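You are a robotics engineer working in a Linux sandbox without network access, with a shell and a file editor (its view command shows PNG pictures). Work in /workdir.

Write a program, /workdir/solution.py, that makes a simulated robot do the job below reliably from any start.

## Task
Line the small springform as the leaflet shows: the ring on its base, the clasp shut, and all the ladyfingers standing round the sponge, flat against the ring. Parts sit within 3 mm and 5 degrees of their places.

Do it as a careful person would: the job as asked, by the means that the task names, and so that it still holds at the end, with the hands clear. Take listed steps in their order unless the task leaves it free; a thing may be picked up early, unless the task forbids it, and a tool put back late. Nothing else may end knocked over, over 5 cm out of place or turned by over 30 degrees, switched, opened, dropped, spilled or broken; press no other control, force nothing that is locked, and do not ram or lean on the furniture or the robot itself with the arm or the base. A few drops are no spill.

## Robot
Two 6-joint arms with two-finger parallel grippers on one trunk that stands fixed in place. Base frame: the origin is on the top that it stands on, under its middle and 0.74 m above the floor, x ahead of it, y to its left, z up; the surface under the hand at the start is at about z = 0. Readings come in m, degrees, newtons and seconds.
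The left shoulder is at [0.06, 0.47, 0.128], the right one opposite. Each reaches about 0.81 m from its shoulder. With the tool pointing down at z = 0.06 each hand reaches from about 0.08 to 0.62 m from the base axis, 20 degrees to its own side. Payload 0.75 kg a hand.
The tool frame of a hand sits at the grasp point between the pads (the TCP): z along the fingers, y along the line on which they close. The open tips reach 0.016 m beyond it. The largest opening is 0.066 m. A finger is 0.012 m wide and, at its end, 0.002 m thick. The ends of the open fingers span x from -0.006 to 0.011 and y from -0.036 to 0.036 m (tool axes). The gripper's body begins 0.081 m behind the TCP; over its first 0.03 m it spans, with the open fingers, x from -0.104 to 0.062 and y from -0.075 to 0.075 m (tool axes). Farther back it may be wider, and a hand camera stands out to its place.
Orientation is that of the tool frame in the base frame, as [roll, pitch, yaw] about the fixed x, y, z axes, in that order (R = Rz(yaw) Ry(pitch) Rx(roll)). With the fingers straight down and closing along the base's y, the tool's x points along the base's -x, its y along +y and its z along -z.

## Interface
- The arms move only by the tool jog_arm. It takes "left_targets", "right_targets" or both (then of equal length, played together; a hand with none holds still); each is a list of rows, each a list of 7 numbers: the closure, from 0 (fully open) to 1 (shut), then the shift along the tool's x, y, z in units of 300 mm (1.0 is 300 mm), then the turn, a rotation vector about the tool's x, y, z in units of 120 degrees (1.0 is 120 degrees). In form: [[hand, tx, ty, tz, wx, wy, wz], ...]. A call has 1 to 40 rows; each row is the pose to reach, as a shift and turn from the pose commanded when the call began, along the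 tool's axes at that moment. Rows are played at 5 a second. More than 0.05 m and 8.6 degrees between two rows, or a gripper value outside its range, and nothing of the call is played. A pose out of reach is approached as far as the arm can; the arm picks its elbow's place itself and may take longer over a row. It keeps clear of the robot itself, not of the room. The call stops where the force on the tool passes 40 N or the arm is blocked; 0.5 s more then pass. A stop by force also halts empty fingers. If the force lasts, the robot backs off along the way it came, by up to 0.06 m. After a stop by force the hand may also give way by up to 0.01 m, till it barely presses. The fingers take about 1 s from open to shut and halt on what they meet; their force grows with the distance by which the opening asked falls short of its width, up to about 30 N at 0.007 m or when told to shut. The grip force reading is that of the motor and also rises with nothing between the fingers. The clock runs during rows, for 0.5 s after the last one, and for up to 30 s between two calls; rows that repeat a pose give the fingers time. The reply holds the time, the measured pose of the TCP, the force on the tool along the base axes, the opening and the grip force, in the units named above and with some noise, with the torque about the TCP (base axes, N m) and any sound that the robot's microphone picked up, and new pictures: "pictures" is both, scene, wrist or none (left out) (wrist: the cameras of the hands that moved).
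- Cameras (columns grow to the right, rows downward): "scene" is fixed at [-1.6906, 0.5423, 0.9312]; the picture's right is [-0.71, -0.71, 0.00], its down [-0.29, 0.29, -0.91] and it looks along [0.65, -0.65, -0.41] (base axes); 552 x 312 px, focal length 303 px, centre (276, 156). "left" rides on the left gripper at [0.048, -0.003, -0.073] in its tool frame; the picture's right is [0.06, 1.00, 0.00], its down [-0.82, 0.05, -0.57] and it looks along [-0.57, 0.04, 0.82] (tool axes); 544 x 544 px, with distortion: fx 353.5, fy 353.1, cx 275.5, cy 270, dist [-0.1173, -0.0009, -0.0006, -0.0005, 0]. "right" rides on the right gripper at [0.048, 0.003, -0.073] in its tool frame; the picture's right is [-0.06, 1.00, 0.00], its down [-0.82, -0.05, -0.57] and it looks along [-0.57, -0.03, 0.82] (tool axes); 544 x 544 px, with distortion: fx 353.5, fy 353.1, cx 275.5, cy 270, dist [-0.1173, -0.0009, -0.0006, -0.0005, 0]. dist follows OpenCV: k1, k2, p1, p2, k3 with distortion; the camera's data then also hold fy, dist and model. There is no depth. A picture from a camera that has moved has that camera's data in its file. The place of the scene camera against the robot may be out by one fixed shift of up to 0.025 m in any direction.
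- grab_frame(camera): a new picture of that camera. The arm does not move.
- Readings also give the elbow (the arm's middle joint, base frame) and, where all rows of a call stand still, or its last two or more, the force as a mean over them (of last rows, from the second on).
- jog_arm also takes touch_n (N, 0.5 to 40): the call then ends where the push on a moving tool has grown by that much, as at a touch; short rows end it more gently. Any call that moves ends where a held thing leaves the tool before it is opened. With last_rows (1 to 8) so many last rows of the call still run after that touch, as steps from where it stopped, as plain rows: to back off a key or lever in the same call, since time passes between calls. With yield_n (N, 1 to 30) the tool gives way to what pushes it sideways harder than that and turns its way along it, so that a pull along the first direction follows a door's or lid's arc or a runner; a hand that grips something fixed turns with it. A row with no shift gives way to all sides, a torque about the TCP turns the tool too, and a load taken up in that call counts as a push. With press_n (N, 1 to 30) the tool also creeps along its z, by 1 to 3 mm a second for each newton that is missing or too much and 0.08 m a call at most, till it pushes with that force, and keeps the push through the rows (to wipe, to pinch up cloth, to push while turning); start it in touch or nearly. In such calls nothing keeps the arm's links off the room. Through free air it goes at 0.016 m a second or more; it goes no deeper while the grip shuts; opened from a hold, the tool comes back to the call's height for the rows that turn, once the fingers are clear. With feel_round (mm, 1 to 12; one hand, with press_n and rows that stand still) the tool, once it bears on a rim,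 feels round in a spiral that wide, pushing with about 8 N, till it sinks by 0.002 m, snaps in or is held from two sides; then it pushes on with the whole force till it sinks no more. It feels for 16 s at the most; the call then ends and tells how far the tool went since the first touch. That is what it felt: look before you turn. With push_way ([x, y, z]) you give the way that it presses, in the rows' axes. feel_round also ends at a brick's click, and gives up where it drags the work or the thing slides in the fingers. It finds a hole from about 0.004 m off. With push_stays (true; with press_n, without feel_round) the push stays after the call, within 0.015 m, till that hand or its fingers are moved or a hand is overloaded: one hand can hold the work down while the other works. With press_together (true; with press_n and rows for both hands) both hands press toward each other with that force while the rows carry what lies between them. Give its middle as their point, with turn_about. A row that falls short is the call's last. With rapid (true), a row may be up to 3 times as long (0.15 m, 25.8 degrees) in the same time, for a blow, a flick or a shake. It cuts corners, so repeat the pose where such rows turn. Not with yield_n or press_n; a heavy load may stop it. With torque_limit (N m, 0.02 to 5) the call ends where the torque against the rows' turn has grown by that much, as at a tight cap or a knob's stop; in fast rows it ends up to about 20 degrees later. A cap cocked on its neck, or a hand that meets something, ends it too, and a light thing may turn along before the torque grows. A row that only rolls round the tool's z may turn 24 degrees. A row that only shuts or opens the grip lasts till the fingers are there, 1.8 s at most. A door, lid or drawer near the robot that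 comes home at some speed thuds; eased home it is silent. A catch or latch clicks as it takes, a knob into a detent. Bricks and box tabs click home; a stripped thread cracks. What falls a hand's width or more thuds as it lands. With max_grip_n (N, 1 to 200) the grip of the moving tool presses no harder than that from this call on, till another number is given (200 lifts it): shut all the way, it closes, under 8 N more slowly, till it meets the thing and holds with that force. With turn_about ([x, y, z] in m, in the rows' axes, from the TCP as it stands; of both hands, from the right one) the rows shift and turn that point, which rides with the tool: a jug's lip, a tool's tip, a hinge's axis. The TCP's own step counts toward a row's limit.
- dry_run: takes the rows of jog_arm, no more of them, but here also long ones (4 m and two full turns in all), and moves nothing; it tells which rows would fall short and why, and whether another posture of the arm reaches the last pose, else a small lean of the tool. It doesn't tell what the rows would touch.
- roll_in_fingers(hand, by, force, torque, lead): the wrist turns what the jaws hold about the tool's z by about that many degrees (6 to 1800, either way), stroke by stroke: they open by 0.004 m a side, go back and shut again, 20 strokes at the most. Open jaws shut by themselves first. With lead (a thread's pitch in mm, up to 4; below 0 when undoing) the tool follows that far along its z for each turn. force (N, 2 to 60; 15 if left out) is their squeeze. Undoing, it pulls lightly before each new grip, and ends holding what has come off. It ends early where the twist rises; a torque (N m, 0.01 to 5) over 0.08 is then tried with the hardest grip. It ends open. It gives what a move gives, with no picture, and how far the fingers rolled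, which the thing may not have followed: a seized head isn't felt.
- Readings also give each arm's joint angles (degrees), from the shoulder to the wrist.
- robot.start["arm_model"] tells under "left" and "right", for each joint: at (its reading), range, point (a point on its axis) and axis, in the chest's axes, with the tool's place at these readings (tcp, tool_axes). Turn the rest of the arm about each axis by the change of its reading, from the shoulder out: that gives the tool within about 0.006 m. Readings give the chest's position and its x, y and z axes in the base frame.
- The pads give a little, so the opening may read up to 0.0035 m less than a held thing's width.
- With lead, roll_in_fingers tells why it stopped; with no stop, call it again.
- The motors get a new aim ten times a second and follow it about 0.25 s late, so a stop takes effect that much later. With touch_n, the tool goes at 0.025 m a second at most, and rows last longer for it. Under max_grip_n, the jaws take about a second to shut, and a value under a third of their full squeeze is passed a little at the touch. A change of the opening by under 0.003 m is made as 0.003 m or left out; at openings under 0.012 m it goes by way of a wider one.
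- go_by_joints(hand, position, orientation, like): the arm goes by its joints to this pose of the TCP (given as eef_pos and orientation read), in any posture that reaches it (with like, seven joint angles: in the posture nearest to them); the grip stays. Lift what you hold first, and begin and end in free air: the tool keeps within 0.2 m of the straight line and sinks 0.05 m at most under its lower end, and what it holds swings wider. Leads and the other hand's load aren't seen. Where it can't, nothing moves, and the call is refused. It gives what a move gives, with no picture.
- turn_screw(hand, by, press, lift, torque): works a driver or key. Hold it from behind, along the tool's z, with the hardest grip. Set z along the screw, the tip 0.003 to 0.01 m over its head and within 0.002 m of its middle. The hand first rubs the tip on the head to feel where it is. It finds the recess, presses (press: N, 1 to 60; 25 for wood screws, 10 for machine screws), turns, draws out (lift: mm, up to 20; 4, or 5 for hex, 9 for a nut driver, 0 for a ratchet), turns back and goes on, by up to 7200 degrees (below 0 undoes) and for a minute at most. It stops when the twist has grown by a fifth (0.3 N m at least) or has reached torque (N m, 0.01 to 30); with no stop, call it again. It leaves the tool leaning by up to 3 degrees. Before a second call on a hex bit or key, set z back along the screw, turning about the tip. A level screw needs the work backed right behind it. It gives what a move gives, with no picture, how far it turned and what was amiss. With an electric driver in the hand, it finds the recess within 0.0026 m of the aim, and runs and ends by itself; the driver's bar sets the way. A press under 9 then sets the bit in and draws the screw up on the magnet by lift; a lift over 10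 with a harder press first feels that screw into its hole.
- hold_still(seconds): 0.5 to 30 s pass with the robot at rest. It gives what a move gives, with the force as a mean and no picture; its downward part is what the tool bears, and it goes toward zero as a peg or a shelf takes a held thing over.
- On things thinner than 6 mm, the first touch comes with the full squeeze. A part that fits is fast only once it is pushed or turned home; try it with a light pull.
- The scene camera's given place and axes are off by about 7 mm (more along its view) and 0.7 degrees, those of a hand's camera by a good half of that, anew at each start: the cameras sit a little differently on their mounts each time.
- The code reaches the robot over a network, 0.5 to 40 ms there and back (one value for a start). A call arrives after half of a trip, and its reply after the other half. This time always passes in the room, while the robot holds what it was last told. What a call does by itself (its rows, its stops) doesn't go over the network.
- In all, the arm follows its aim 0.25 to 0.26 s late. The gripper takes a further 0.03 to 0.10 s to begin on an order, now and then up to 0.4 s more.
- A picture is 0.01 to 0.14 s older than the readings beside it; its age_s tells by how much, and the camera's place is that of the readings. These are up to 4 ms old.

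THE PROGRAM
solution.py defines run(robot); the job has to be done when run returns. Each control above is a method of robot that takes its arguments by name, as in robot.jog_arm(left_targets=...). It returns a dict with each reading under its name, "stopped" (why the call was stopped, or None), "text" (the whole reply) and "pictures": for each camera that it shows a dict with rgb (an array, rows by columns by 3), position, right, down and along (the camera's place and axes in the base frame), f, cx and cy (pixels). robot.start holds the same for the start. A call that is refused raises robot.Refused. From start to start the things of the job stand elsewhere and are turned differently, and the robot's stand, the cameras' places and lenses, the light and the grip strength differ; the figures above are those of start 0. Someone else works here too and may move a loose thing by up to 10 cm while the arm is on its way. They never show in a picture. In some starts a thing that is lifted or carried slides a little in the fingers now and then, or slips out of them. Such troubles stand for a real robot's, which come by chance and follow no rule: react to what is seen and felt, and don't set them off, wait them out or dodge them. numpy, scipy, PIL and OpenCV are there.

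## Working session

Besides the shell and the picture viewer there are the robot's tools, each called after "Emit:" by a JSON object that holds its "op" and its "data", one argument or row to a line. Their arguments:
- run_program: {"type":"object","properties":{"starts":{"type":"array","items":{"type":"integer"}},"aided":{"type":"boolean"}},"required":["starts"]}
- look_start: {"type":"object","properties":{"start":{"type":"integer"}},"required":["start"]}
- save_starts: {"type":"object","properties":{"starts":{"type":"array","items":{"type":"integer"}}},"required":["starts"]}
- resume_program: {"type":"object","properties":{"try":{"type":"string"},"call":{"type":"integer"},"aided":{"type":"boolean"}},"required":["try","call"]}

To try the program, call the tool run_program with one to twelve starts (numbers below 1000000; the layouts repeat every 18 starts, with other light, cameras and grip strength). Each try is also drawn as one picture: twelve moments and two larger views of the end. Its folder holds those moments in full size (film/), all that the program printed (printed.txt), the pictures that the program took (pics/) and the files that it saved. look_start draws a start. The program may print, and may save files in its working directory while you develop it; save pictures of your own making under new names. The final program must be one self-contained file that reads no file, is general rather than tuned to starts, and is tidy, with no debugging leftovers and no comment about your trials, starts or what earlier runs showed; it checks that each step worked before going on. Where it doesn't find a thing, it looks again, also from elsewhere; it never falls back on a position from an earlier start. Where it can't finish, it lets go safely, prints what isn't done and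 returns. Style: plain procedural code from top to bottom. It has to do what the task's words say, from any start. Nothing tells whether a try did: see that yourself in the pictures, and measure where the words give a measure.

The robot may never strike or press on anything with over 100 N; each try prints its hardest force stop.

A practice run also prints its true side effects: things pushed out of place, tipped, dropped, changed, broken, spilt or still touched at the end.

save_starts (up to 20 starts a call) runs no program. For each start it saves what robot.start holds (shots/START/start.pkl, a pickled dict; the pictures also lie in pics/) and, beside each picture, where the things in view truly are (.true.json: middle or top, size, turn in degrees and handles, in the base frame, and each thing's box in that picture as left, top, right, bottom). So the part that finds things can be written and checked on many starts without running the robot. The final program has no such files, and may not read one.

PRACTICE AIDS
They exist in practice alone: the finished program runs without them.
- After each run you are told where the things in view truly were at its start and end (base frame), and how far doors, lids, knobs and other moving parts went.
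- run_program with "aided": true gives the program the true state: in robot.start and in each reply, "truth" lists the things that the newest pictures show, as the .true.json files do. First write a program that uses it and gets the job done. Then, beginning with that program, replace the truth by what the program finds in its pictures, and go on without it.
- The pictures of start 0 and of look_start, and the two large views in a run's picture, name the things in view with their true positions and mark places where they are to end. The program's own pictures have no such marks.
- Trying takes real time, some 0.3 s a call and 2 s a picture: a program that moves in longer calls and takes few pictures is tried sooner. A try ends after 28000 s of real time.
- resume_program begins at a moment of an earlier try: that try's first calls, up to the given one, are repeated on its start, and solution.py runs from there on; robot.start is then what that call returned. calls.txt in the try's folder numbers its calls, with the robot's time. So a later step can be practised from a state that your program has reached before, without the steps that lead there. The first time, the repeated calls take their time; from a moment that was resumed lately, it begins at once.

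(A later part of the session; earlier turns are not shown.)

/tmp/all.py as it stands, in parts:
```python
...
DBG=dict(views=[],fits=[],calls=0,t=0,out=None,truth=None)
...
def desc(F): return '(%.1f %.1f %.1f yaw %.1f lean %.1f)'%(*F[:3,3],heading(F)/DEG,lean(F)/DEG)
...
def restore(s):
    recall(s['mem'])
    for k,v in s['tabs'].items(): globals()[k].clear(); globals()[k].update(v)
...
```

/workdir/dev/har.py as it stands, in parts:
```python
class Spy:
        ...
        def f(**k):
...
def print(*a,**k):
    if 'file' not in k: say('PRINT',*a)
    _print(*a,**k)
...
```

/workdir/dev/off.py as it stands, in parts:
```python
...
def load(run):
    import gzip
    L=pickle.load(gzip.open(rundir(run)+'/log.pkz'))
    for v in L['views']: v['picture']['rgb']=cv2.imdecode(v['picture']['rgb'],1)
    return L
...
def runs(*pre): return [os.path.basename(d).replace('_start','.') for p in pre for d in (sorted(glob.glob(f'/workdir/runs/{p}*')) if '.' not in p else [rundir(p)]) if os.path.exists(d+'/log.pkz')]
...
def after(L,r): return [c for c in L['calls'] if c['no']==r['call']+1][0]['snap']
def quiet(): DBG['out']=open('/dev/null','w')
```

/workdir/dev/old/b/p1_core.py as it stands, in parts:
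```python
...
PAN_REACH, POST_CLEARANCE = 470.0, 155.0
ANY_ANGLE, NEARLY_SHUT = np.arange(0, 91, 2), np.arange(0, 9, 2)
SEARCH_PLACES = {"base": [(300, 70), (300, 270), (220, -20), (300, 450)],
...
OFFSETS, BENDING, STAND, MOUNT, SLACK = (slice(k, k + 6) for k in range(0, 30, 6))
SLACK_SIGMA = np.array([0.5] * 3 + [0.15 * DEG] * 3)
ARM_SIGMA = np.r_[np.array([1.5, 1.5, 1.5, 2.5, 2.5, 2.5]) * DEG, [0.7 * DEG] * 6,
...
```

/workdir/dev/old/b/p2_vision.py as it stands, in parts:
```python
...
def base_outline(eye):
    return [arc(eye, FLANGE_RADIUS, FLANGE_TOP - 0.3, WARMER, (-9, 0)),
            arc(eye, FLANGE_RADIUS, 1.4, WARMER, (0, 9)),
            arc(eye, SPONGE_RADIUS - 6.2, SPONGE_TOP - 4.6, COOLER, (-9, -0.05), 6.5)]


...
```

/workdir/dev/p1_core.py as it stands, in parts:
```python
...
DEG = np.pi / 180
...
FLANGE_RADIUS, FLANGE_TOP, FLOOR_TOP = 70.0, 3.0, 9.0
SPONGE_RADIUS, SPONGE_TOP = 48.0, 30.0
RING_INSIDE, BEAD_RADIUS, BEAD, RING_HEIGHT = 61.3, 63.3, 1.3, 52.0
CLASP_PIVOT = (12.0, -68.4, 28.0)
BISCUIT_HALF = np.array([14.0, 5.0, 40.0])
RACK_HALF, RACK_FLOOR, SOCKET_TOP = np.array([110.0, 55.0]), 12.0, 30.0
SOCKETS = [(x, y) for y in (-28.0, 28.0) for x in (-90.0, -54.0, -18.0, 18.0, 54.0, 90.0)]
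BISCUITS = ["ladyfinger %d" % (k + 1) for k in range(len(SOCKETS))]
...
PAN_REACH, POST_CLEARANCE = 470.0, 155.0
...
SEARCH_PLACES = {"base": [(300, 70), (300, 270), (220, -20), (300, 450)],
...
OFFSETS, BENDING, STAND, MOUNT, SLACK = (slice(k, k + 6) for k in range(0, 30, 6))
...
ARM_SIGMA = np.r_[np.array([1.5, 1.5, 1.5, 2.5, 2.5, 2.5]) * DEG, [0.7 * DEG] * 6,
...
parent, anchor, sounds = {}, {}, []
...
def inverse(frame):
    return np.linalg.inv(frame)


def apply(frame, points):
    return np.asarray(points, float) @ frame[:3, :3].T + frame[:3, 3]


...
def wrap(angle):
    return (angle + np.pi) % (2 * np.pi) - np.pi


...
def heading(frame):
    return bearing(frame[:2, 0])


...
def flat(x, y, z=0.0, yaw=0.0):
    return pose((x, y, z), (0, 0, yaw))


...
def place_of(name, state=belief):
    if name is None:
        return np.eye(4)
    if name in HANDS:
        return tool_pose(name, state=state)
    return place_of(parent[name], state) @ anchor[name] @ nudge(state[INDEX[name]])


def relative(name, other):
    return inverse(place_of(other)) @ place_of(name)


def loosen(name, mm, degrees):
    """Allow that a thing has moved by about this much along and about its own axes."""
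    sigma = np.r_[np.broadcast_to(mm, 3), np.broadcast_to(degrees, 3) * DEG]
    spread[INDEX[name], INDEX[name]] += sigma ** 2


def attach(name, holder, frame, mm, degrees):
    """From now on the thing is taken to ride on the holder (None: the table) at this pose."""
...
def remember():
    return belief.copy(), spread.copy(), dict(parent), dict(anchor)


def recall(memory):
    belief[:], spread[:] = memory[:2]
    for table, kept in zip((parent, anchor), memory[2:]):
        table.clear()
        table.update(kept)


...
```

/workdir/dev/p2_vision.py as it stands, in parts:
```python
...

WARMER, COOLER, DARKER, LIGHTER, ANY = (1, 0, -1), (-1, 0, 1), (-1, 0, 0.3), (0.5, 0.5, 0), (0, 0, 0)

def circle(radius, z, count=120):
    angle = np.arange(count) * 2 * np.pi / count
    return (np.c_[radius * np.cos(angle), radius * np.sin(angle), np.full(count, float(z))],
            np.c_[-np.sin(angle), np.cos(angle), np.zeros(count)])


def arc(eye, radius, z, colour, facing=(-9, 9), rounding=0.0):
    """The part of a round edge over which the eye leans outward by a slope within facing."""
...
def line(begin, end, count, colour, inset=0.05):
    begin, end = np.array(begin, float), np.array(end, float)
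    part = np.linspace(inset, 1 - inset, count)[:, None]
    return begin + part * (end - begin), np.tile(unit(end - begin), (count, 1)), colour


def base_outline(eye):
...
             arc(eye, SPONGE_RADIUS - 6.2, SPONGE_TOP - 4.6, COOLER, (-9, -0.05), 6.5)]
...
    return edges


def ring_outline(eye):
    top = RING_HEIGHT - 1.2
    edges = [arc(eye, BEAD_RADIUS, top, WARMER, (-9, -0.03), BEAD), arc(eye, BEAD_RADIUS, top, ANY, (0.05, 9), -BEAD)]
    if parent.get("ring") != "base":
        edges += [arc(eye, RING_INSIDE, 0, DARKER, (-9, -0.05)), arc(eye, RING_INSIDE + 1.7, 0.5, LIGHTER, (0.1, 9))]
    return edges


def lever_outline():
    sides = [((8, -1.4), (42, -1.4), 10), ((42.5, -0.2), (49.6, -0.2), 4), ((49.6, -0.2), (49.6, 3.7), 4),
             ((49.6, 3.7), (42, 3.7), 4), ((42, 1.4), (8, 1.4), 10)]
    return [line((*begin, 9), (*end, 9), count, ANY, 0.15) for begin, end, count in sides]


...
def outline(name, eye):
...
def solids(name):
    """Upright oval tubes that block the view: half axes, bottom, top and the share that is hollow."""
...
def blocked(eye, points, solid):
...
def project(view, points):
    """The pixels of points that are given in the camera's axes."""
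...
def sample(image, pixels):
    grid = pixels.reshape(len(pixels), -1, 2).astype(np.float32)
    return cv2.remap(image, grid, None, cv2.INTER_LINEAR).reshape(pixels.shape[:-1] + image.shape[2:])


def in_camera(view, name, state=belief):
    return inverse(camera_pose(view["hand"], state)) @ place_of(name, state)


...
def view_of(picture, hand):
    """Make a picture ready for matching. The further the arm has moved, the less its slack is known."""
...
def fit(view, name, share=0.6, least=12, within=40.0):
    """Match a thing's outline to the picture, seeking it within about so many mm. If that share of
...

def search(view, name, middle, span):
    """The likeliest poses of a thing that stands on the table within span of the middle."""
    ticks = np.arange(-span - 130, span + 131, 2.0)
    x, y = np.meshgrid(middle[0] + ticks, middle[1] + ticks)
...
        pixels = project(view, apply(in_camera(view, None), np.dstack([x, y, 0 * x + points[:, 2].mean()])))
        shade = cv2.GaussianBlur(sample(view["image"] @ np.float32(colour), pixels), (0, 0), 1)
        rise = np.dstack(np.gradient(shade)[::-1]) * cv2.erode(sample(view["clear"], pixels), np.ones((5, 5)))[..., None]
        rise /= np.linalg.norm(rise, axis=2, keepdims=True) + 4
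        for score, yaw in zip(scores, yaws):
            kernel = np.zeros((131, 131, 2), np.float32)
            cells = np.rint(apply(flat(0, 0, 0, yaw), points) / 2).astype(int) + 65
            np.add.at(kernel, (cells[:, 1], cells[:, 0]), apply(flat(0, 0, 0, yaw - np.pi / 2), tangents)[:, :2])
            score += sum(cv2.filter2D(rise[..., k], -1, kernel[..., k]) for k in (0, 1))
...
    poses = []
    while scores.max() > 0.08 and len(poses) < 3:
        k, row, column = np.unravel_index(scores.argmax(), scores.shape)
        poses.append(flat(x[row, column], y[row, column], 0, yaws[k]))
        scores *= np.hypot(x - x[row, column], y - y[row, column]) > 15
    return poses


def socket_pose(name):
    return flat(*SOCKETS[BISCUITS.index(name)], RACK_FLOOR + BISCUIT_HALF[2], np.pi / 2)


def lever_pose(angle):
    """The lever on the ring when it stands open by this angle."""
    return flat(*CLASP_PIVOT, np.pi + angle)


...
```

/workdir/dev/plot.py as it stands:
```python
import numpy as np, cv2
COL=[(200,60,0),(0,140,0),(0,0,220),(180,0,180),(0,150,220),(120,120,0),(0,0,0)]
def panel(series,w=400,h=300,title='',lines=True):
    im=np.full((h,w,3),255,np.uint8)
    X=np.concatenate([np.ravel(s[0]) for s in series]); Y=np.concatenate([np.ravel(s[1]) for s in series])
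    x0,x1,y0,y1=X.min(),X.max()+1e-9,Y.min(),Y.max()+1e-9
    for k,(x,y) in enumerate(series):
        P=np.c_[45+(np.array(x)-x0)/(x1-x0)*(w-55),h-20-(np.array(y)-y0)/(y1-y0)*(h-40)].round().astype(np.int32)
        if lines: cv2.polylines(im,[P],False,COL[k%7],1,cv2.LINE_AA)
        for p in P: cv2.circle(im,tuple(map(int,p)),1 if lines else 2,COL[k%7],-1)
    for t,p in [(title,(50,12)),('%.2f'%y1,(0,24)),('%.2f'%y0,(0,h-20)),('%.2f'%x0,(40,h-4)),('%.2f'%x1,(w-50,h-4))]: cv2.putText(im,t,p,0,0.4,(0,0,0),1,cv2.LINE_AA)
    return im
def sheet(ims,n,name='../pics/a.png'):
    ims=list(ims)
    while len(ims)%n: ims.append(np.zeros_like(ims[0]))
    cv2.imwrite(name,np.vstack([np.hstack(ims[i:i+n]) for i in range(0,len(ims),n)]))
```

View /workdir/pics/a.png

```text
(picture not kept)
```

```bash
cd /workdir/dev
python3 - <<'E'
s=open('p1_core.py').read()
s=s.replace("SLACK_SIGMA = np.array([0.5] * 3 + [0.15 * DEG] * 3)","SLACK_SIGMA = np.array([0.8] * 3 + [0.25 * DEG] * 3)")
s=s.replace("ANY_ANGLE, NEARLY_SHUT = np.arange(0, 91, 2), np.arange(0, 9, 2)","ANY_ANGLE, NEARLY_SHUT, SHUT = np.arange(0, 91, 2), np.arange(0, 9, 2), [0]")
open('p1_core.py','w').write(s)
s=open('p2_vision.py').read()
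s=s.replace('''    return [arc(eye, FLANGE_RADIUS, FLANGE_TOP - 0.3, WARMER, (-9, 0)),
            arc(eye, FLANGE_RADIUS, 1.4, WARMER, (0, 9)),
            arc(eye, SPONGE_RADIUS - 6.2, SPONGE_TOP - 4.6, COOLER, (-9, -0.05), 6.5)]
''','''    edges = [arc(eye, FLANGE_RADIUS, FLANGE_TOP - 0.3, WARMER, (-9, 0)), arc(eye, FLANGE_RADIUS, 1.4, WARMER, (0, 9)),
             arc(eye, SPONGE_RADIUS - 6.2, SPONGE_TOP - 4.6, COOLER, (-9, -0.05), 6.5)]
    if not parent.get("ring"):
        edges.append(arc(eye, SPONGE_RADIUS, FLOOR_TOP + 1.5, COOLER, (0.05, 9)))
    return edges
''')
i=s.index("def search(view"); 
s=s[:i]+'''def search(view, name, middle, span):
    """The likeliest poses of a thing that stands on the table within span of the middle."""
    ticks = np.arange(-span - 130, span + 131, 2.0)
    x, y = np.meshgrid(middle[0] + ticks, middle[1] + ticks)
    yaws = np.arange(-177, 0, 3) * DEG if name == "rack" else [heading(place_of(name)) if name in parent else 0]
    eye = np.array([0, 0, 300.0])
    edges = outline(name, eye) + (ring_outline(eye) if parent.get("ring") == name else [])
    edges = [edge for edge in edges if len(edge[0]) and any(edge[2])]
    scores = np.zeros((len(yaws),) + x.shape, np.float32)
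    for points, tangents, colour in edges:
        pixels = project(view, apply(in_camera(view, None), np.dstack([x, y, 0 * x + points[:, 2].mean()])))
        shade = cv2.GaussianBlur(sample(view["image"] @ np.float32(colour), pixels), (0, 0), 1)
        rise = np.dstack(np.gradient(shade)[::-1]) * cv2.erode(sample(view["clear"], pixels), np.ones((5, 5)))[..., None]
        rise /= np.linalg.norm(rise, axis=2, keepdims=True) + 4
        for score, yaw in zip(scores, yaws):
            kernel = np.zeros((131, 131, 2), np.float32)
            cells = np.rint(apply(flat(0, 0, 0, yaw), points) / 2).astype(int) + 65
            np.add.at(kernel, (cells[:, 1], cells[:, 0]), apply(flat(0, 0, 0, yaw - np.pi / 2), tangents)[:, :2])
            score += sum(cv2.filter2D(rise[..., k], -1, kernel[..., k]) for k in (0, 1))
    scores *= (np.hypot(x - middle[0], y - middle[1]) < span) / sum(len(edge[0]) for edge in edges)
    poses = []
    while scores.max() > 0.08 and len(poses) < 3:
        k, row, column = np.unravel_index(scores.argmax(), scores.shape)
        poses.append(flat(x[row, column], y[row, column], 0, yaws[k]))
        scores *= np.hypot(x - x[row, column], y - y[row, column]) > 15
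    return poses


def socket_pose(name):
    return flat(*SOCKETS[BISCUITS.index(name)], RACK_FLOOR + BISCUIT_HALF[2], np.pi / 2)


def lever_pose(angle):
    """The lever on the ring when it stands open by this angle."""
    return flat(*CLASP_PIVOT, np.pi + angle)


def best_of(view, name, guesses, **demands):
    """Try several guesses (holder, pose, mm, degrees) at where a thing is, and keep the one that fits best."""
    memory = best = remember()
    best_share = 0
    for guess in guesses:
        attach(name, *guess)
        for biscuit in BISCUITS if name == "rack" and BISCUITS[0] not in parent else ():
            attach(biscuit, "rack", socket_pose(biscuit), (0.5, 0.5, 0.2), 0.5)
        share = fit(view, name, **demands)
        if share > best_share:
            best, best_share = remember(), share
        recall(memory)
    recall(best)
    return best_share


def find_in(view, name, middle, span):
    """Find the base, the ring or the rack anew in this picture."""
    guesses = [(None, frame, (40, 40, 0.2), (0.05, 0.05, 10)) for frame in search(view, name, middle, span)]
    return best_of(view, name, guesses, least=60, within=3)


def find_lever(view, turn, angles):
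    """Find the lever, open by one of these angles, on a ring that may have turned by up to turn."""
    edges = lever_outline()
    points, tangents = (np.vstack([edge[k] for edge in edges]) for k in (0, 1))
    outward = 0.9 * np.cross(tangents, (0, 0, 1))
    yaws = np.arange(-turn, turn, 0.5) * DEG
    turns = np.array([flat(0, 0, 0, yaw)[:3, :3].T for yaw in yaws])
    frame, warmth, scores = in_camera(view, "ring"), view["image"] @ np.float32(WARMER), []
    for angle in angles:
        outside, inside = (apply(lever_pose(angle * DEG), points + side * outward) @ turns for side in (1, -1))
        hidden = blocked(inverse(frame)[:3, 3], outside.reshape(-1, 3), solids("ring")[0]).reshape(len(yaws), -1)
        outside, inside = project(view, apply(frame, outside)), project(view, apply(frame, inside))
        rise = (sample(warmth, outside) - sample(warmth, inside)) * sample(view["clear"], inside) * ~hidden
        scores.append(np.sum(rise / (np.abs(rise) + 12), 1))
    row, column = np.unravel_index(np.argmax(scores), np.shape(scores))
    memory = remember()
    attach("ring", parent["ring"], relative("ring", parent["ring"]) @ flat(0, 0, 0, yaws[column]),
           (1, 1, 0.1) if parent["ring"] else (20, 20, 0.2), (0.05, 0.05, 2))
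    attach("lever", "ring", lever_pose(angles[row] * DEG), 0.1, (0.1, 0.1, 2 if len(angles) > 1 else 0.3))
    if fit(view, "ring", within=0.2) and fit(view, "lever", share=0.75, least=18, within=0.2):
        return True
    recall(memory)
    return False


def clasp_angle():
    return wrap(heading(relative("lever", "ring")) - np.pi)


'''
open('p2_vision.py','w').write(s)
E
cat > t7.py <<'E'
exec(open('off.py').read()); quiet()
for run in runs('012','020'):
    L=load(run); out=[]
    for i,r in enumerate(L['views']):
        names=[f['name'] for f in r['fits']]
        T={t['name'].split()[-1]:t for t in r['truth'] or []}
        if names[:1]==['rack'] and 'rack' not in r['snap']['mem'][2] or names[:1]==['rack'] and r['fits'][0]['args'][1].get('least')==60:
            c=[c for c in L['calls'] if c['no']==r['call']][0]; restore(c['snap']); v=view_of(r['picture'],r['hand'])
            t0=time.time(); ok=find_in(v,'rack',(330,-240),180)
            out.append('%d rack %.2f %s %.1fs'%(i,ok,[round(float(f['good'].mean()),2) for f in DBG['views'][-1]['fits'] if 'good' in f],time.time()-t0)+(desc(place_of('rack')) if ok else ''))
        if 'lever' in names and 'ring' in T and 'clasp' in T:
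            restore(after(L,r))
            if parent['ring']=='left': continue
            v=view_of(r['picture'],r['hand']); t0=time.time(); ok=find_lever(v,180,ANY_ANGLE); f=DBG['views'][-1]['fits'][-1]
            out.append('%d%s %s'%(i,r['hand'][0],('n%d q%.2f '%(len(f['good']),f['good'].mean()) if 'good' in f else '')+('dy %.1f a %.1f/%s'%(wrap(heading(place_of('ring'))-T['ring']['yaw']*DEG)/DEG,clasp_angle()/DEG,T['clasp'].get('now')) if ok else 'NO '+f['name'])))
    print(run,*out,sep=' | ')
E
python3 t7.py
```

```text
012.0 | 4l n32 q0.88 dy 2.2 a 86.7/90.0 | 9l n32 q0.88 dy 2.6 a 86.8/90.0 | 12l n32 q0.88 dy 2.7 a 87.3/90.0
012.1 | 4l n32 q0.88 dy 3.1 a 86.2/90.0 | 7l n32 q0.88 dy 3.6 a 86.0/90.0 | 10l n32 q0.88 dy 3.9 a 86.0/90.0
012.10 | 4l n32 q0.88 dy 1.9 a 86.7/90.0 | 5l n24 q1.00 dy 1.3 a 88.7/90.0 | 6l n32 q0.84 dy 2.6 a 86.5/90.0 | 19l n32 q1.00 dy 3.2 a 87.0/90.0 | 20l n32 q0.75 dy 3.7 a 87.0/90.0 | 22l n32 q0.72 NO lever | 23l n32 q0.81 dy 1.4 a 3.1/5.1 | 25l n32 q0.59 NO lever | 26 rack 0.81 [0.27, 0.81, 0.27] 2.6s(327.8 -213.6 -0.0 yaw -83.8 lean 0.0) | 28l n32 q0.34 NO lever
012.2 | 4l n32 q0.88 dy 2.4 a 87.1/90.0 | 17l n32 q0.91 dy 1.7 a 87.8/90.0 | 18l n32 q0.88 dy -0.1 a 90.6/90.0 | 19l n32 q0.78 dy 2.3 a 87.7/90.0 | 21l n32 q0.72 NO lever | 22l n32 q0.78 dy 1.3 a 3.8/5.1 | 25l n32 q0.84 dy -2.3 a 5.3/0.0 | 26l n32 q0.69 NO lever | 28l n32 q0.53 NO lever | 29 rack 0.83 [0.83, 0.18, 0.72] 2.6s(346.6 -217.9 -0.0 yaw -77.8 lean 0.0) | 31l n32 q1.00 dy 2.7 a -0.7/0.0 | 32l n32 q0.94 dy 1.5 a 1.1/0.0 | 36r n32 q0.38 NO lever | 37r n32 q0.28 NO lever | 38r n32 q0.47 NO lever
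012.3 | 4l n32 q0.88 dy 3.4 a 87.3/90.0 | 17l n32 q0.88 dy 2.6 a 87.4/90.0 | 18l n32 q0.84 dy 2.6 a 87.9/90.0 | 20l n32 q0.66 NO lever | 21l n32 q1.00 dy 2.1 a 47.2/47.7 | 22l n32 q0.97 dy 2.1 a 48.7/47.7 | 23l n32 q0.69 NO lever | 25l n32 q0.66 NO lever | 26l n32 q0.62 NO lever | 28l n32 q0.62 NO lever | 29 rack 0.77 [0.77, 0.77, 0.56] 2.4s(311.9 -219.4 -0.0 yaw -87.7 lean 0.0) | 30 rack 0.00 [0.4, 0.35, 0.24] 2.4s | 31 rack 0.00 [0.41, 0.32, 0.34] 2.4s | 32 rack 0.81 [0.81, 0.72, 0.54] 2.4s(323.0 -218.5 -0.0 yaw -87.0 lean 0.0) | 33 rack 0.00 [0.38, 0.4, 0.32] 2.4s | 34 rack 0.00 [0.45, 0.27, 0.33] 2.4s | 35 rack 0.75 [0.73, 0.75, 0.52] 2.5s(312.9 -220.2 -0.0 yaw -87.9 lean 0.0) | 36 rack 0.86 [0.33, 0.38, 0.86] 2.4s(326.0 -217.0 -0.0 yaw -87.4 lean 0.0) | 37 rack 0.00 [0.44, 0.26, 0.36] 2.4s
012.5 | 4l n20 q1.00 dy 2.2 a 88.8/90.0 | 5l n32 q0.84 dy 0.6 a 89.6/90.0
020.2 | 2 rack 0.79 [0.79, 0.71, 0.79] 2.6s(346.6 -217.6 -0.0 yaw -77.8 lean 0.0)
020.4 | 2 rack 0.93 [0.93, 0.53, 0.39] 2.5s(321.3 -215.2 -0.0 yaw -106.6 lean 0.0)
020.6 | 2 rack 0.91 [0.91, 0.4, 0.91] 2.6s(295.3 -213.2 -0.0 yaw -93.9 lean 0.0)
020.7 | 2 rack 0.95 [0.95, 0.8, 0.95] 2.6s(303.2 -207.1 -0.0 yaw -111.8 lean 0.0)
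020.8 | 2 rack 0.77 [0.77, 0.77, 0.64] 2.5s(317.0 -215.5 -0.0 yaw -81.7 lean 0.0)
020.9 | 2 rack 0.84 [0.84, 0.21, 0.15] 2.5s(299.5 -215.0 -0.0 yaw -77.9 lean 0.0) | 3 rack 0.00 [0.36, 0.23, 0.25] 2.6s | 4 rack 0.84 [0.42, 0.84, 0.41] 2.6s(299.9 -218.1 -0.0 yaw -77.4 lean 0.0)
```

```bash
cd /workdir/dev; cat > t8.py <<'E'
exec(open('off.py').read()); quiet()
ims=[]; Ls={}
for a in sys.argv[1:]:
    run,i=a.split(':'); L=Ls.get(run) or load(run); Ls[run]=L; r=L['views'][int(i)]
    T={t['name'].split()[-1]:t for t in r['truth'] or []}
    restore(after(L,r)); v=view_of(r['picture'],r['hand']); loosen('ring',(1,1,0),0); fit(v,'ring')
    F=place_of('ring'); F=flat(*F[:3,3],T['ring']['yaw']*DEG)
    k=5; x,y=np.meshgrid(np.arange(-50,30,1/k),np.arange(-55,-125,-1/k))
    px=project(v,apply(in_camera(v,None)@F,np.dstack([x,y,0*x+37])))
    im=cv2.remap(v['rgb'][:,:,::-1],px.astype(np.float32),None,cv2.INTER_CUBIC); im=(255*(im/255)**0.7).astype(np.uint8)
    for e in lever_outline():
        for p in apply(lever_pose(T['clasp']['now']*DEG),e[0]): cv2.circle(im,(int((p[0]+50)*k),int((-55-p[1])*k)),1,(0,255,0),-1)
    eye=inverse(in_camera(v,None)@F)[:3,3]
    cv2.putText(im,a+' eye %d %d %d'%tuple(eye),(3,340),0,0.5,(0,255,255)); ims.append(im)
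sheet(ims,4,'/workdir/pics/a.png')
E
python3 t8.py 012.2:4 012.2:18 012.2:19 012.3:22 012.2:22 012.2:25 012.2:31 012.2:32 021.2:97 012.3:26 012.10:23 012.10:25; grep -n "lever_outline" -A6 old/p2_vision.py | head -12
```

```text
46:def lever_outline():
47-    sides = [((24, -1.5), (41, -1.5), 6), ((43, -0.5), (50, -0.5), 4), ((50, -0.5), (50, 3.5), 4),
48-             ((50, 3.5), (42, 3.5), 4), ((40, 1.5), (5, 1.5), 12)]
49-    return [line((*begin, 9), (*end, 9), count, ANY, 0.15) for begin, end, count in sides]
50-
51-
52-def rack_outline(eye):
--
114:        return lever_outline()
115-    return {"base": base_outline, "ring": ring_outline, "rack": rack_outline}[name](eye)
116-
117-
```

View /workdir/pics/a.png

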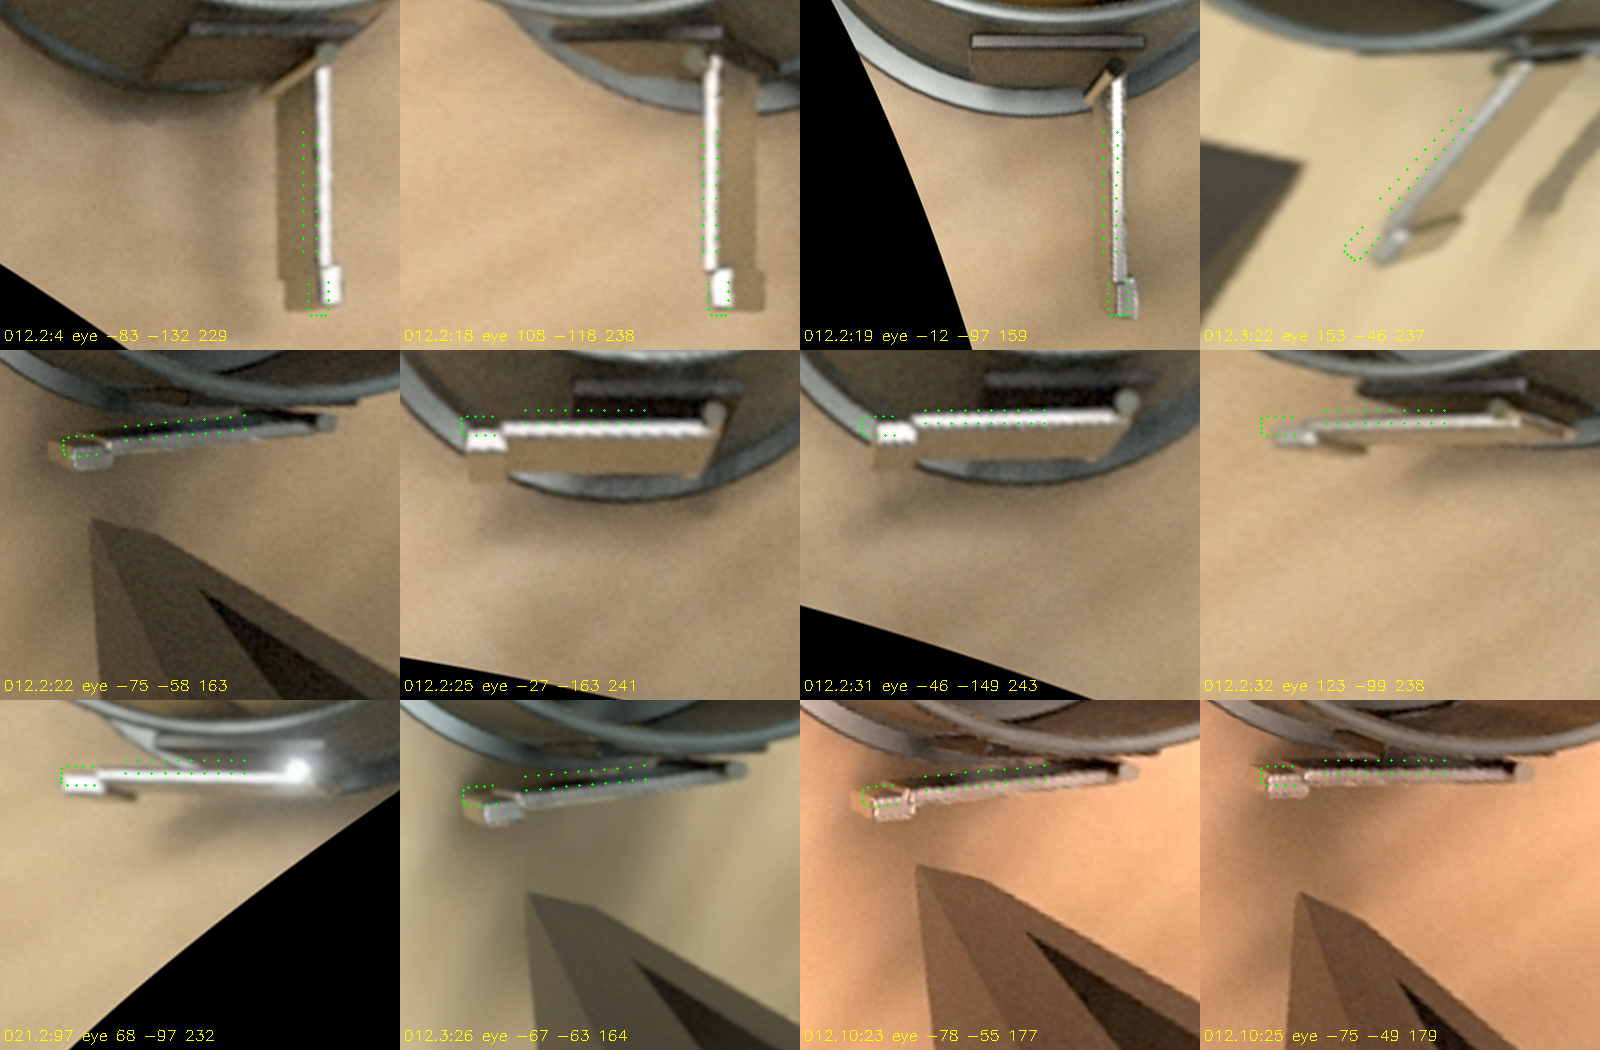

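```bash
cd /workdir/dev
python3 - <<'E'
s=open('p1_core.py').read()
s=s.replace("CLASP_PIVOT = (12.0, -68.4, 28.0)","CLASP_PIVOT = (12.0, -67.6, 28.0)")
open('p1_core.py','w').write(s)
s=open('p2_vision.py').read()
i=s.index("def lever_outline"); j=s.index("def rack_outline")
s=s[:i]+'''def lever_outline():
    bar = [((10, 0.1), (41, 0.1), 8), ((39, 2.7), (6, 2.7), 10)]
    tab = [((42, 1.3), (48.7, 1.3), 3), ((48.7, 1.3), (48.7, 5.3), 5), ((48.7, 5.3), (41, 5.3), 4), ((41, 5.3), (41, 3.3), 2)]
    return [line((*begin, z), (*end, z), count, LESS_BLUE, 0.15 if count > 5 else 0.3)
            for sides, z in ((bar, 9), (tab, 8.3)) for begin, end, count in sides]


'''+s[j:]
s=s.replace('''WARMER, COOLER, DARKER, LIGHTER, ANY = (1, 0, -1), (-1, 0, 1), (-1, 0, 0.3), (0.5, 0.5, 0), (0, 0, 0)''','''WARMER, COOLER, LESS_BLUE = (1, 0, -1), (-1, 0, 1), (0.65, 0, -1)
DARKER, LIGHTER, ANY = (-1, 0, 0.3), (0.5, 0.5, 0), (0, 0, 0)''')
s=s.replace('''frame, warmth, scores = in_camera(view, "ring"), view["image"] @ np.float32(WARMER), []''','''frame, shade, scores = in_camera(view, "ring"), view["image"] @ np.float32(LESS_BLUE), []''')
s=s.replace("(sample(warmth, outside) - sample(warmth, inside))","(sample(shade, outside) - sample(shade, inside))")
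open('p2_vision.py','w').write(s)
E
sed -i 's/if names\[:1\]==\[.rack.\] and .rack. not in r\[.snap.\]\[.mem.\]\[2\] or /if 0 and /' t7.py; sed -i "s/runs('012','020')/runs('012','010','011')/" t7.py; python3 t7.py
```

```text
012.0 | 4l n32 q1.00 dy 0.8 a 88.9/90.0 | 9l n32 q1.00 dy 1.0 a 89.1/90.0 | 12l n32 q1.00 dy 1.5 a 88.8/90.0
012.1 | 4l n32 q1.00 dy 1.9 a 87.8/90.0 | 7l n32 q1.00 dy 2.3 a 87.8/90.0 | 10l n32 q1.00 dy 2.6 a 87.8/90.0
012.10 | 4l n32 q0.94 dy 0.0 a 89.8/90.0 | 5l n25 q0.92 dy -0.2 a 90.4/90.0 | 6l n31 q0.97 dy 0.9 a 89.2/90.0 | 19l n32 q0.97 dy 1.7 a 89.0/90.0 | 20l n32 q1.00 dy 1.8 a 90.1/90.0 | 22l n32 q0.75 dy 0.5 a 6.6/5.1 | 23l n32 q0.84 dy 0.7 a 7.2/5.1 | 25l n32 q0.91 dy 0.3 a 1.6/0.0 | 28l n32 q1.00 dy 0.9 a -1.5/0.0
012.2 | 4l n32 q1.00 dy 1.4 a 88.3/90.0 | 17l n32 q1.00 dy 0.5 a 89.3/90.0 | 18l n32 q1.00 dy -1.0 a 90.4/90.0 | 19l n32 q0.94 dy 0.4 a 90.5/90.0 | 21l n32 q0.78 dy 0.4 a 6.5/5.1 | 22l n32 q0.81 dy 1.7 a 5.1/5.1 | 25l n32 q0.84 dy -0.0 a 2.5/0.0 | 26l n32 q0.78 dy 0.6 a 2.1/0.0 | 28l n32 q0.75 dy 0.9 a 1.5/0.0 | 31l n32 q1.00 dy 2.0 a -1.3/0.0 | 32l n32 q1.00 dy 0.8 a 0.5/0.0 | 36r n32 q0.19 NO lever | 37r n29 q0.17 NO lever | 38r n32 q0.12 NO lever
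012.3 | 4l n32 q1.00 dy 2.2 a 88.7/90.0 | 17l n32 q0.97 dy 1.2 a 89.1/90.0 | 18l n32 q1.00 dy 1.1 a 90.0/90.0 | 20l n32 q0.81 dy 0.6 a 50.4/47.7 | 21l n32 q0.97 dy 1.7 a 46.5/47.7 | 22l n32 q1.00 dy 1.1 a 49.4/47.7 | 23l n32 q0.62 NO lever | 25l n32 q0.81 dy 2.2 a 6.8/5.1 | 26l n32 q0.56 NO lever | 28l n32 q0.50 NO lever
012.5 | 4l n18 q1.00 dy 0.9 a 90.2/90.0 | 5l n32 q1.00 dy 0.2 a 89.5/90.0
010.4 | 0l n32 q0.91 dy -0.5 a 6.8/5.0 | 1l n23 q0.74 NO lever | 2l n32 q0.88 dy -2.1 a 7.3/5.0 | 3l n23 q0.87 dy -1.6 a 4.4/2.3 | 4l n23 q0.83 dy -1.7 a 2.0/-0.0 | 5l n23 q0.78 dy -1.8 a 2.1/-0.0 | 6l n24 q0.83 dy -1.8 a 1.8/-0.0 | 7l n23 q0.83 dy -1.8 a 1.8/-0.0 | 8l n32 q0.84 dy -1.2 a 1.9/0.0 | 9l n31 q0.71 NO lever | 10l n30 q0.23 NO lever | 11l n16 q0.00 NO ring | 12l n16 q0.00 NO ring
011.4 | 4l n32 q0.25 NO lever | 5l n32 q1.00 dy 1.1 a 89.9/90.0 | 18l n23 q0.91 dy -0.2 a 89.8/90.0 | 19l n18 q1.00 dy -0.0 a 90.3/90.0 | 20l n32 q1.00 dy 0.4 a 88.4/90.0 | 21l n32 q0.78 dy 0.5 a 90.1/90.0 | 23l n32 q0.94 dy 0.3 a 6.4/5.0 | 24l n32 q0.91 dy 0.6 a 6.5/5.0
```

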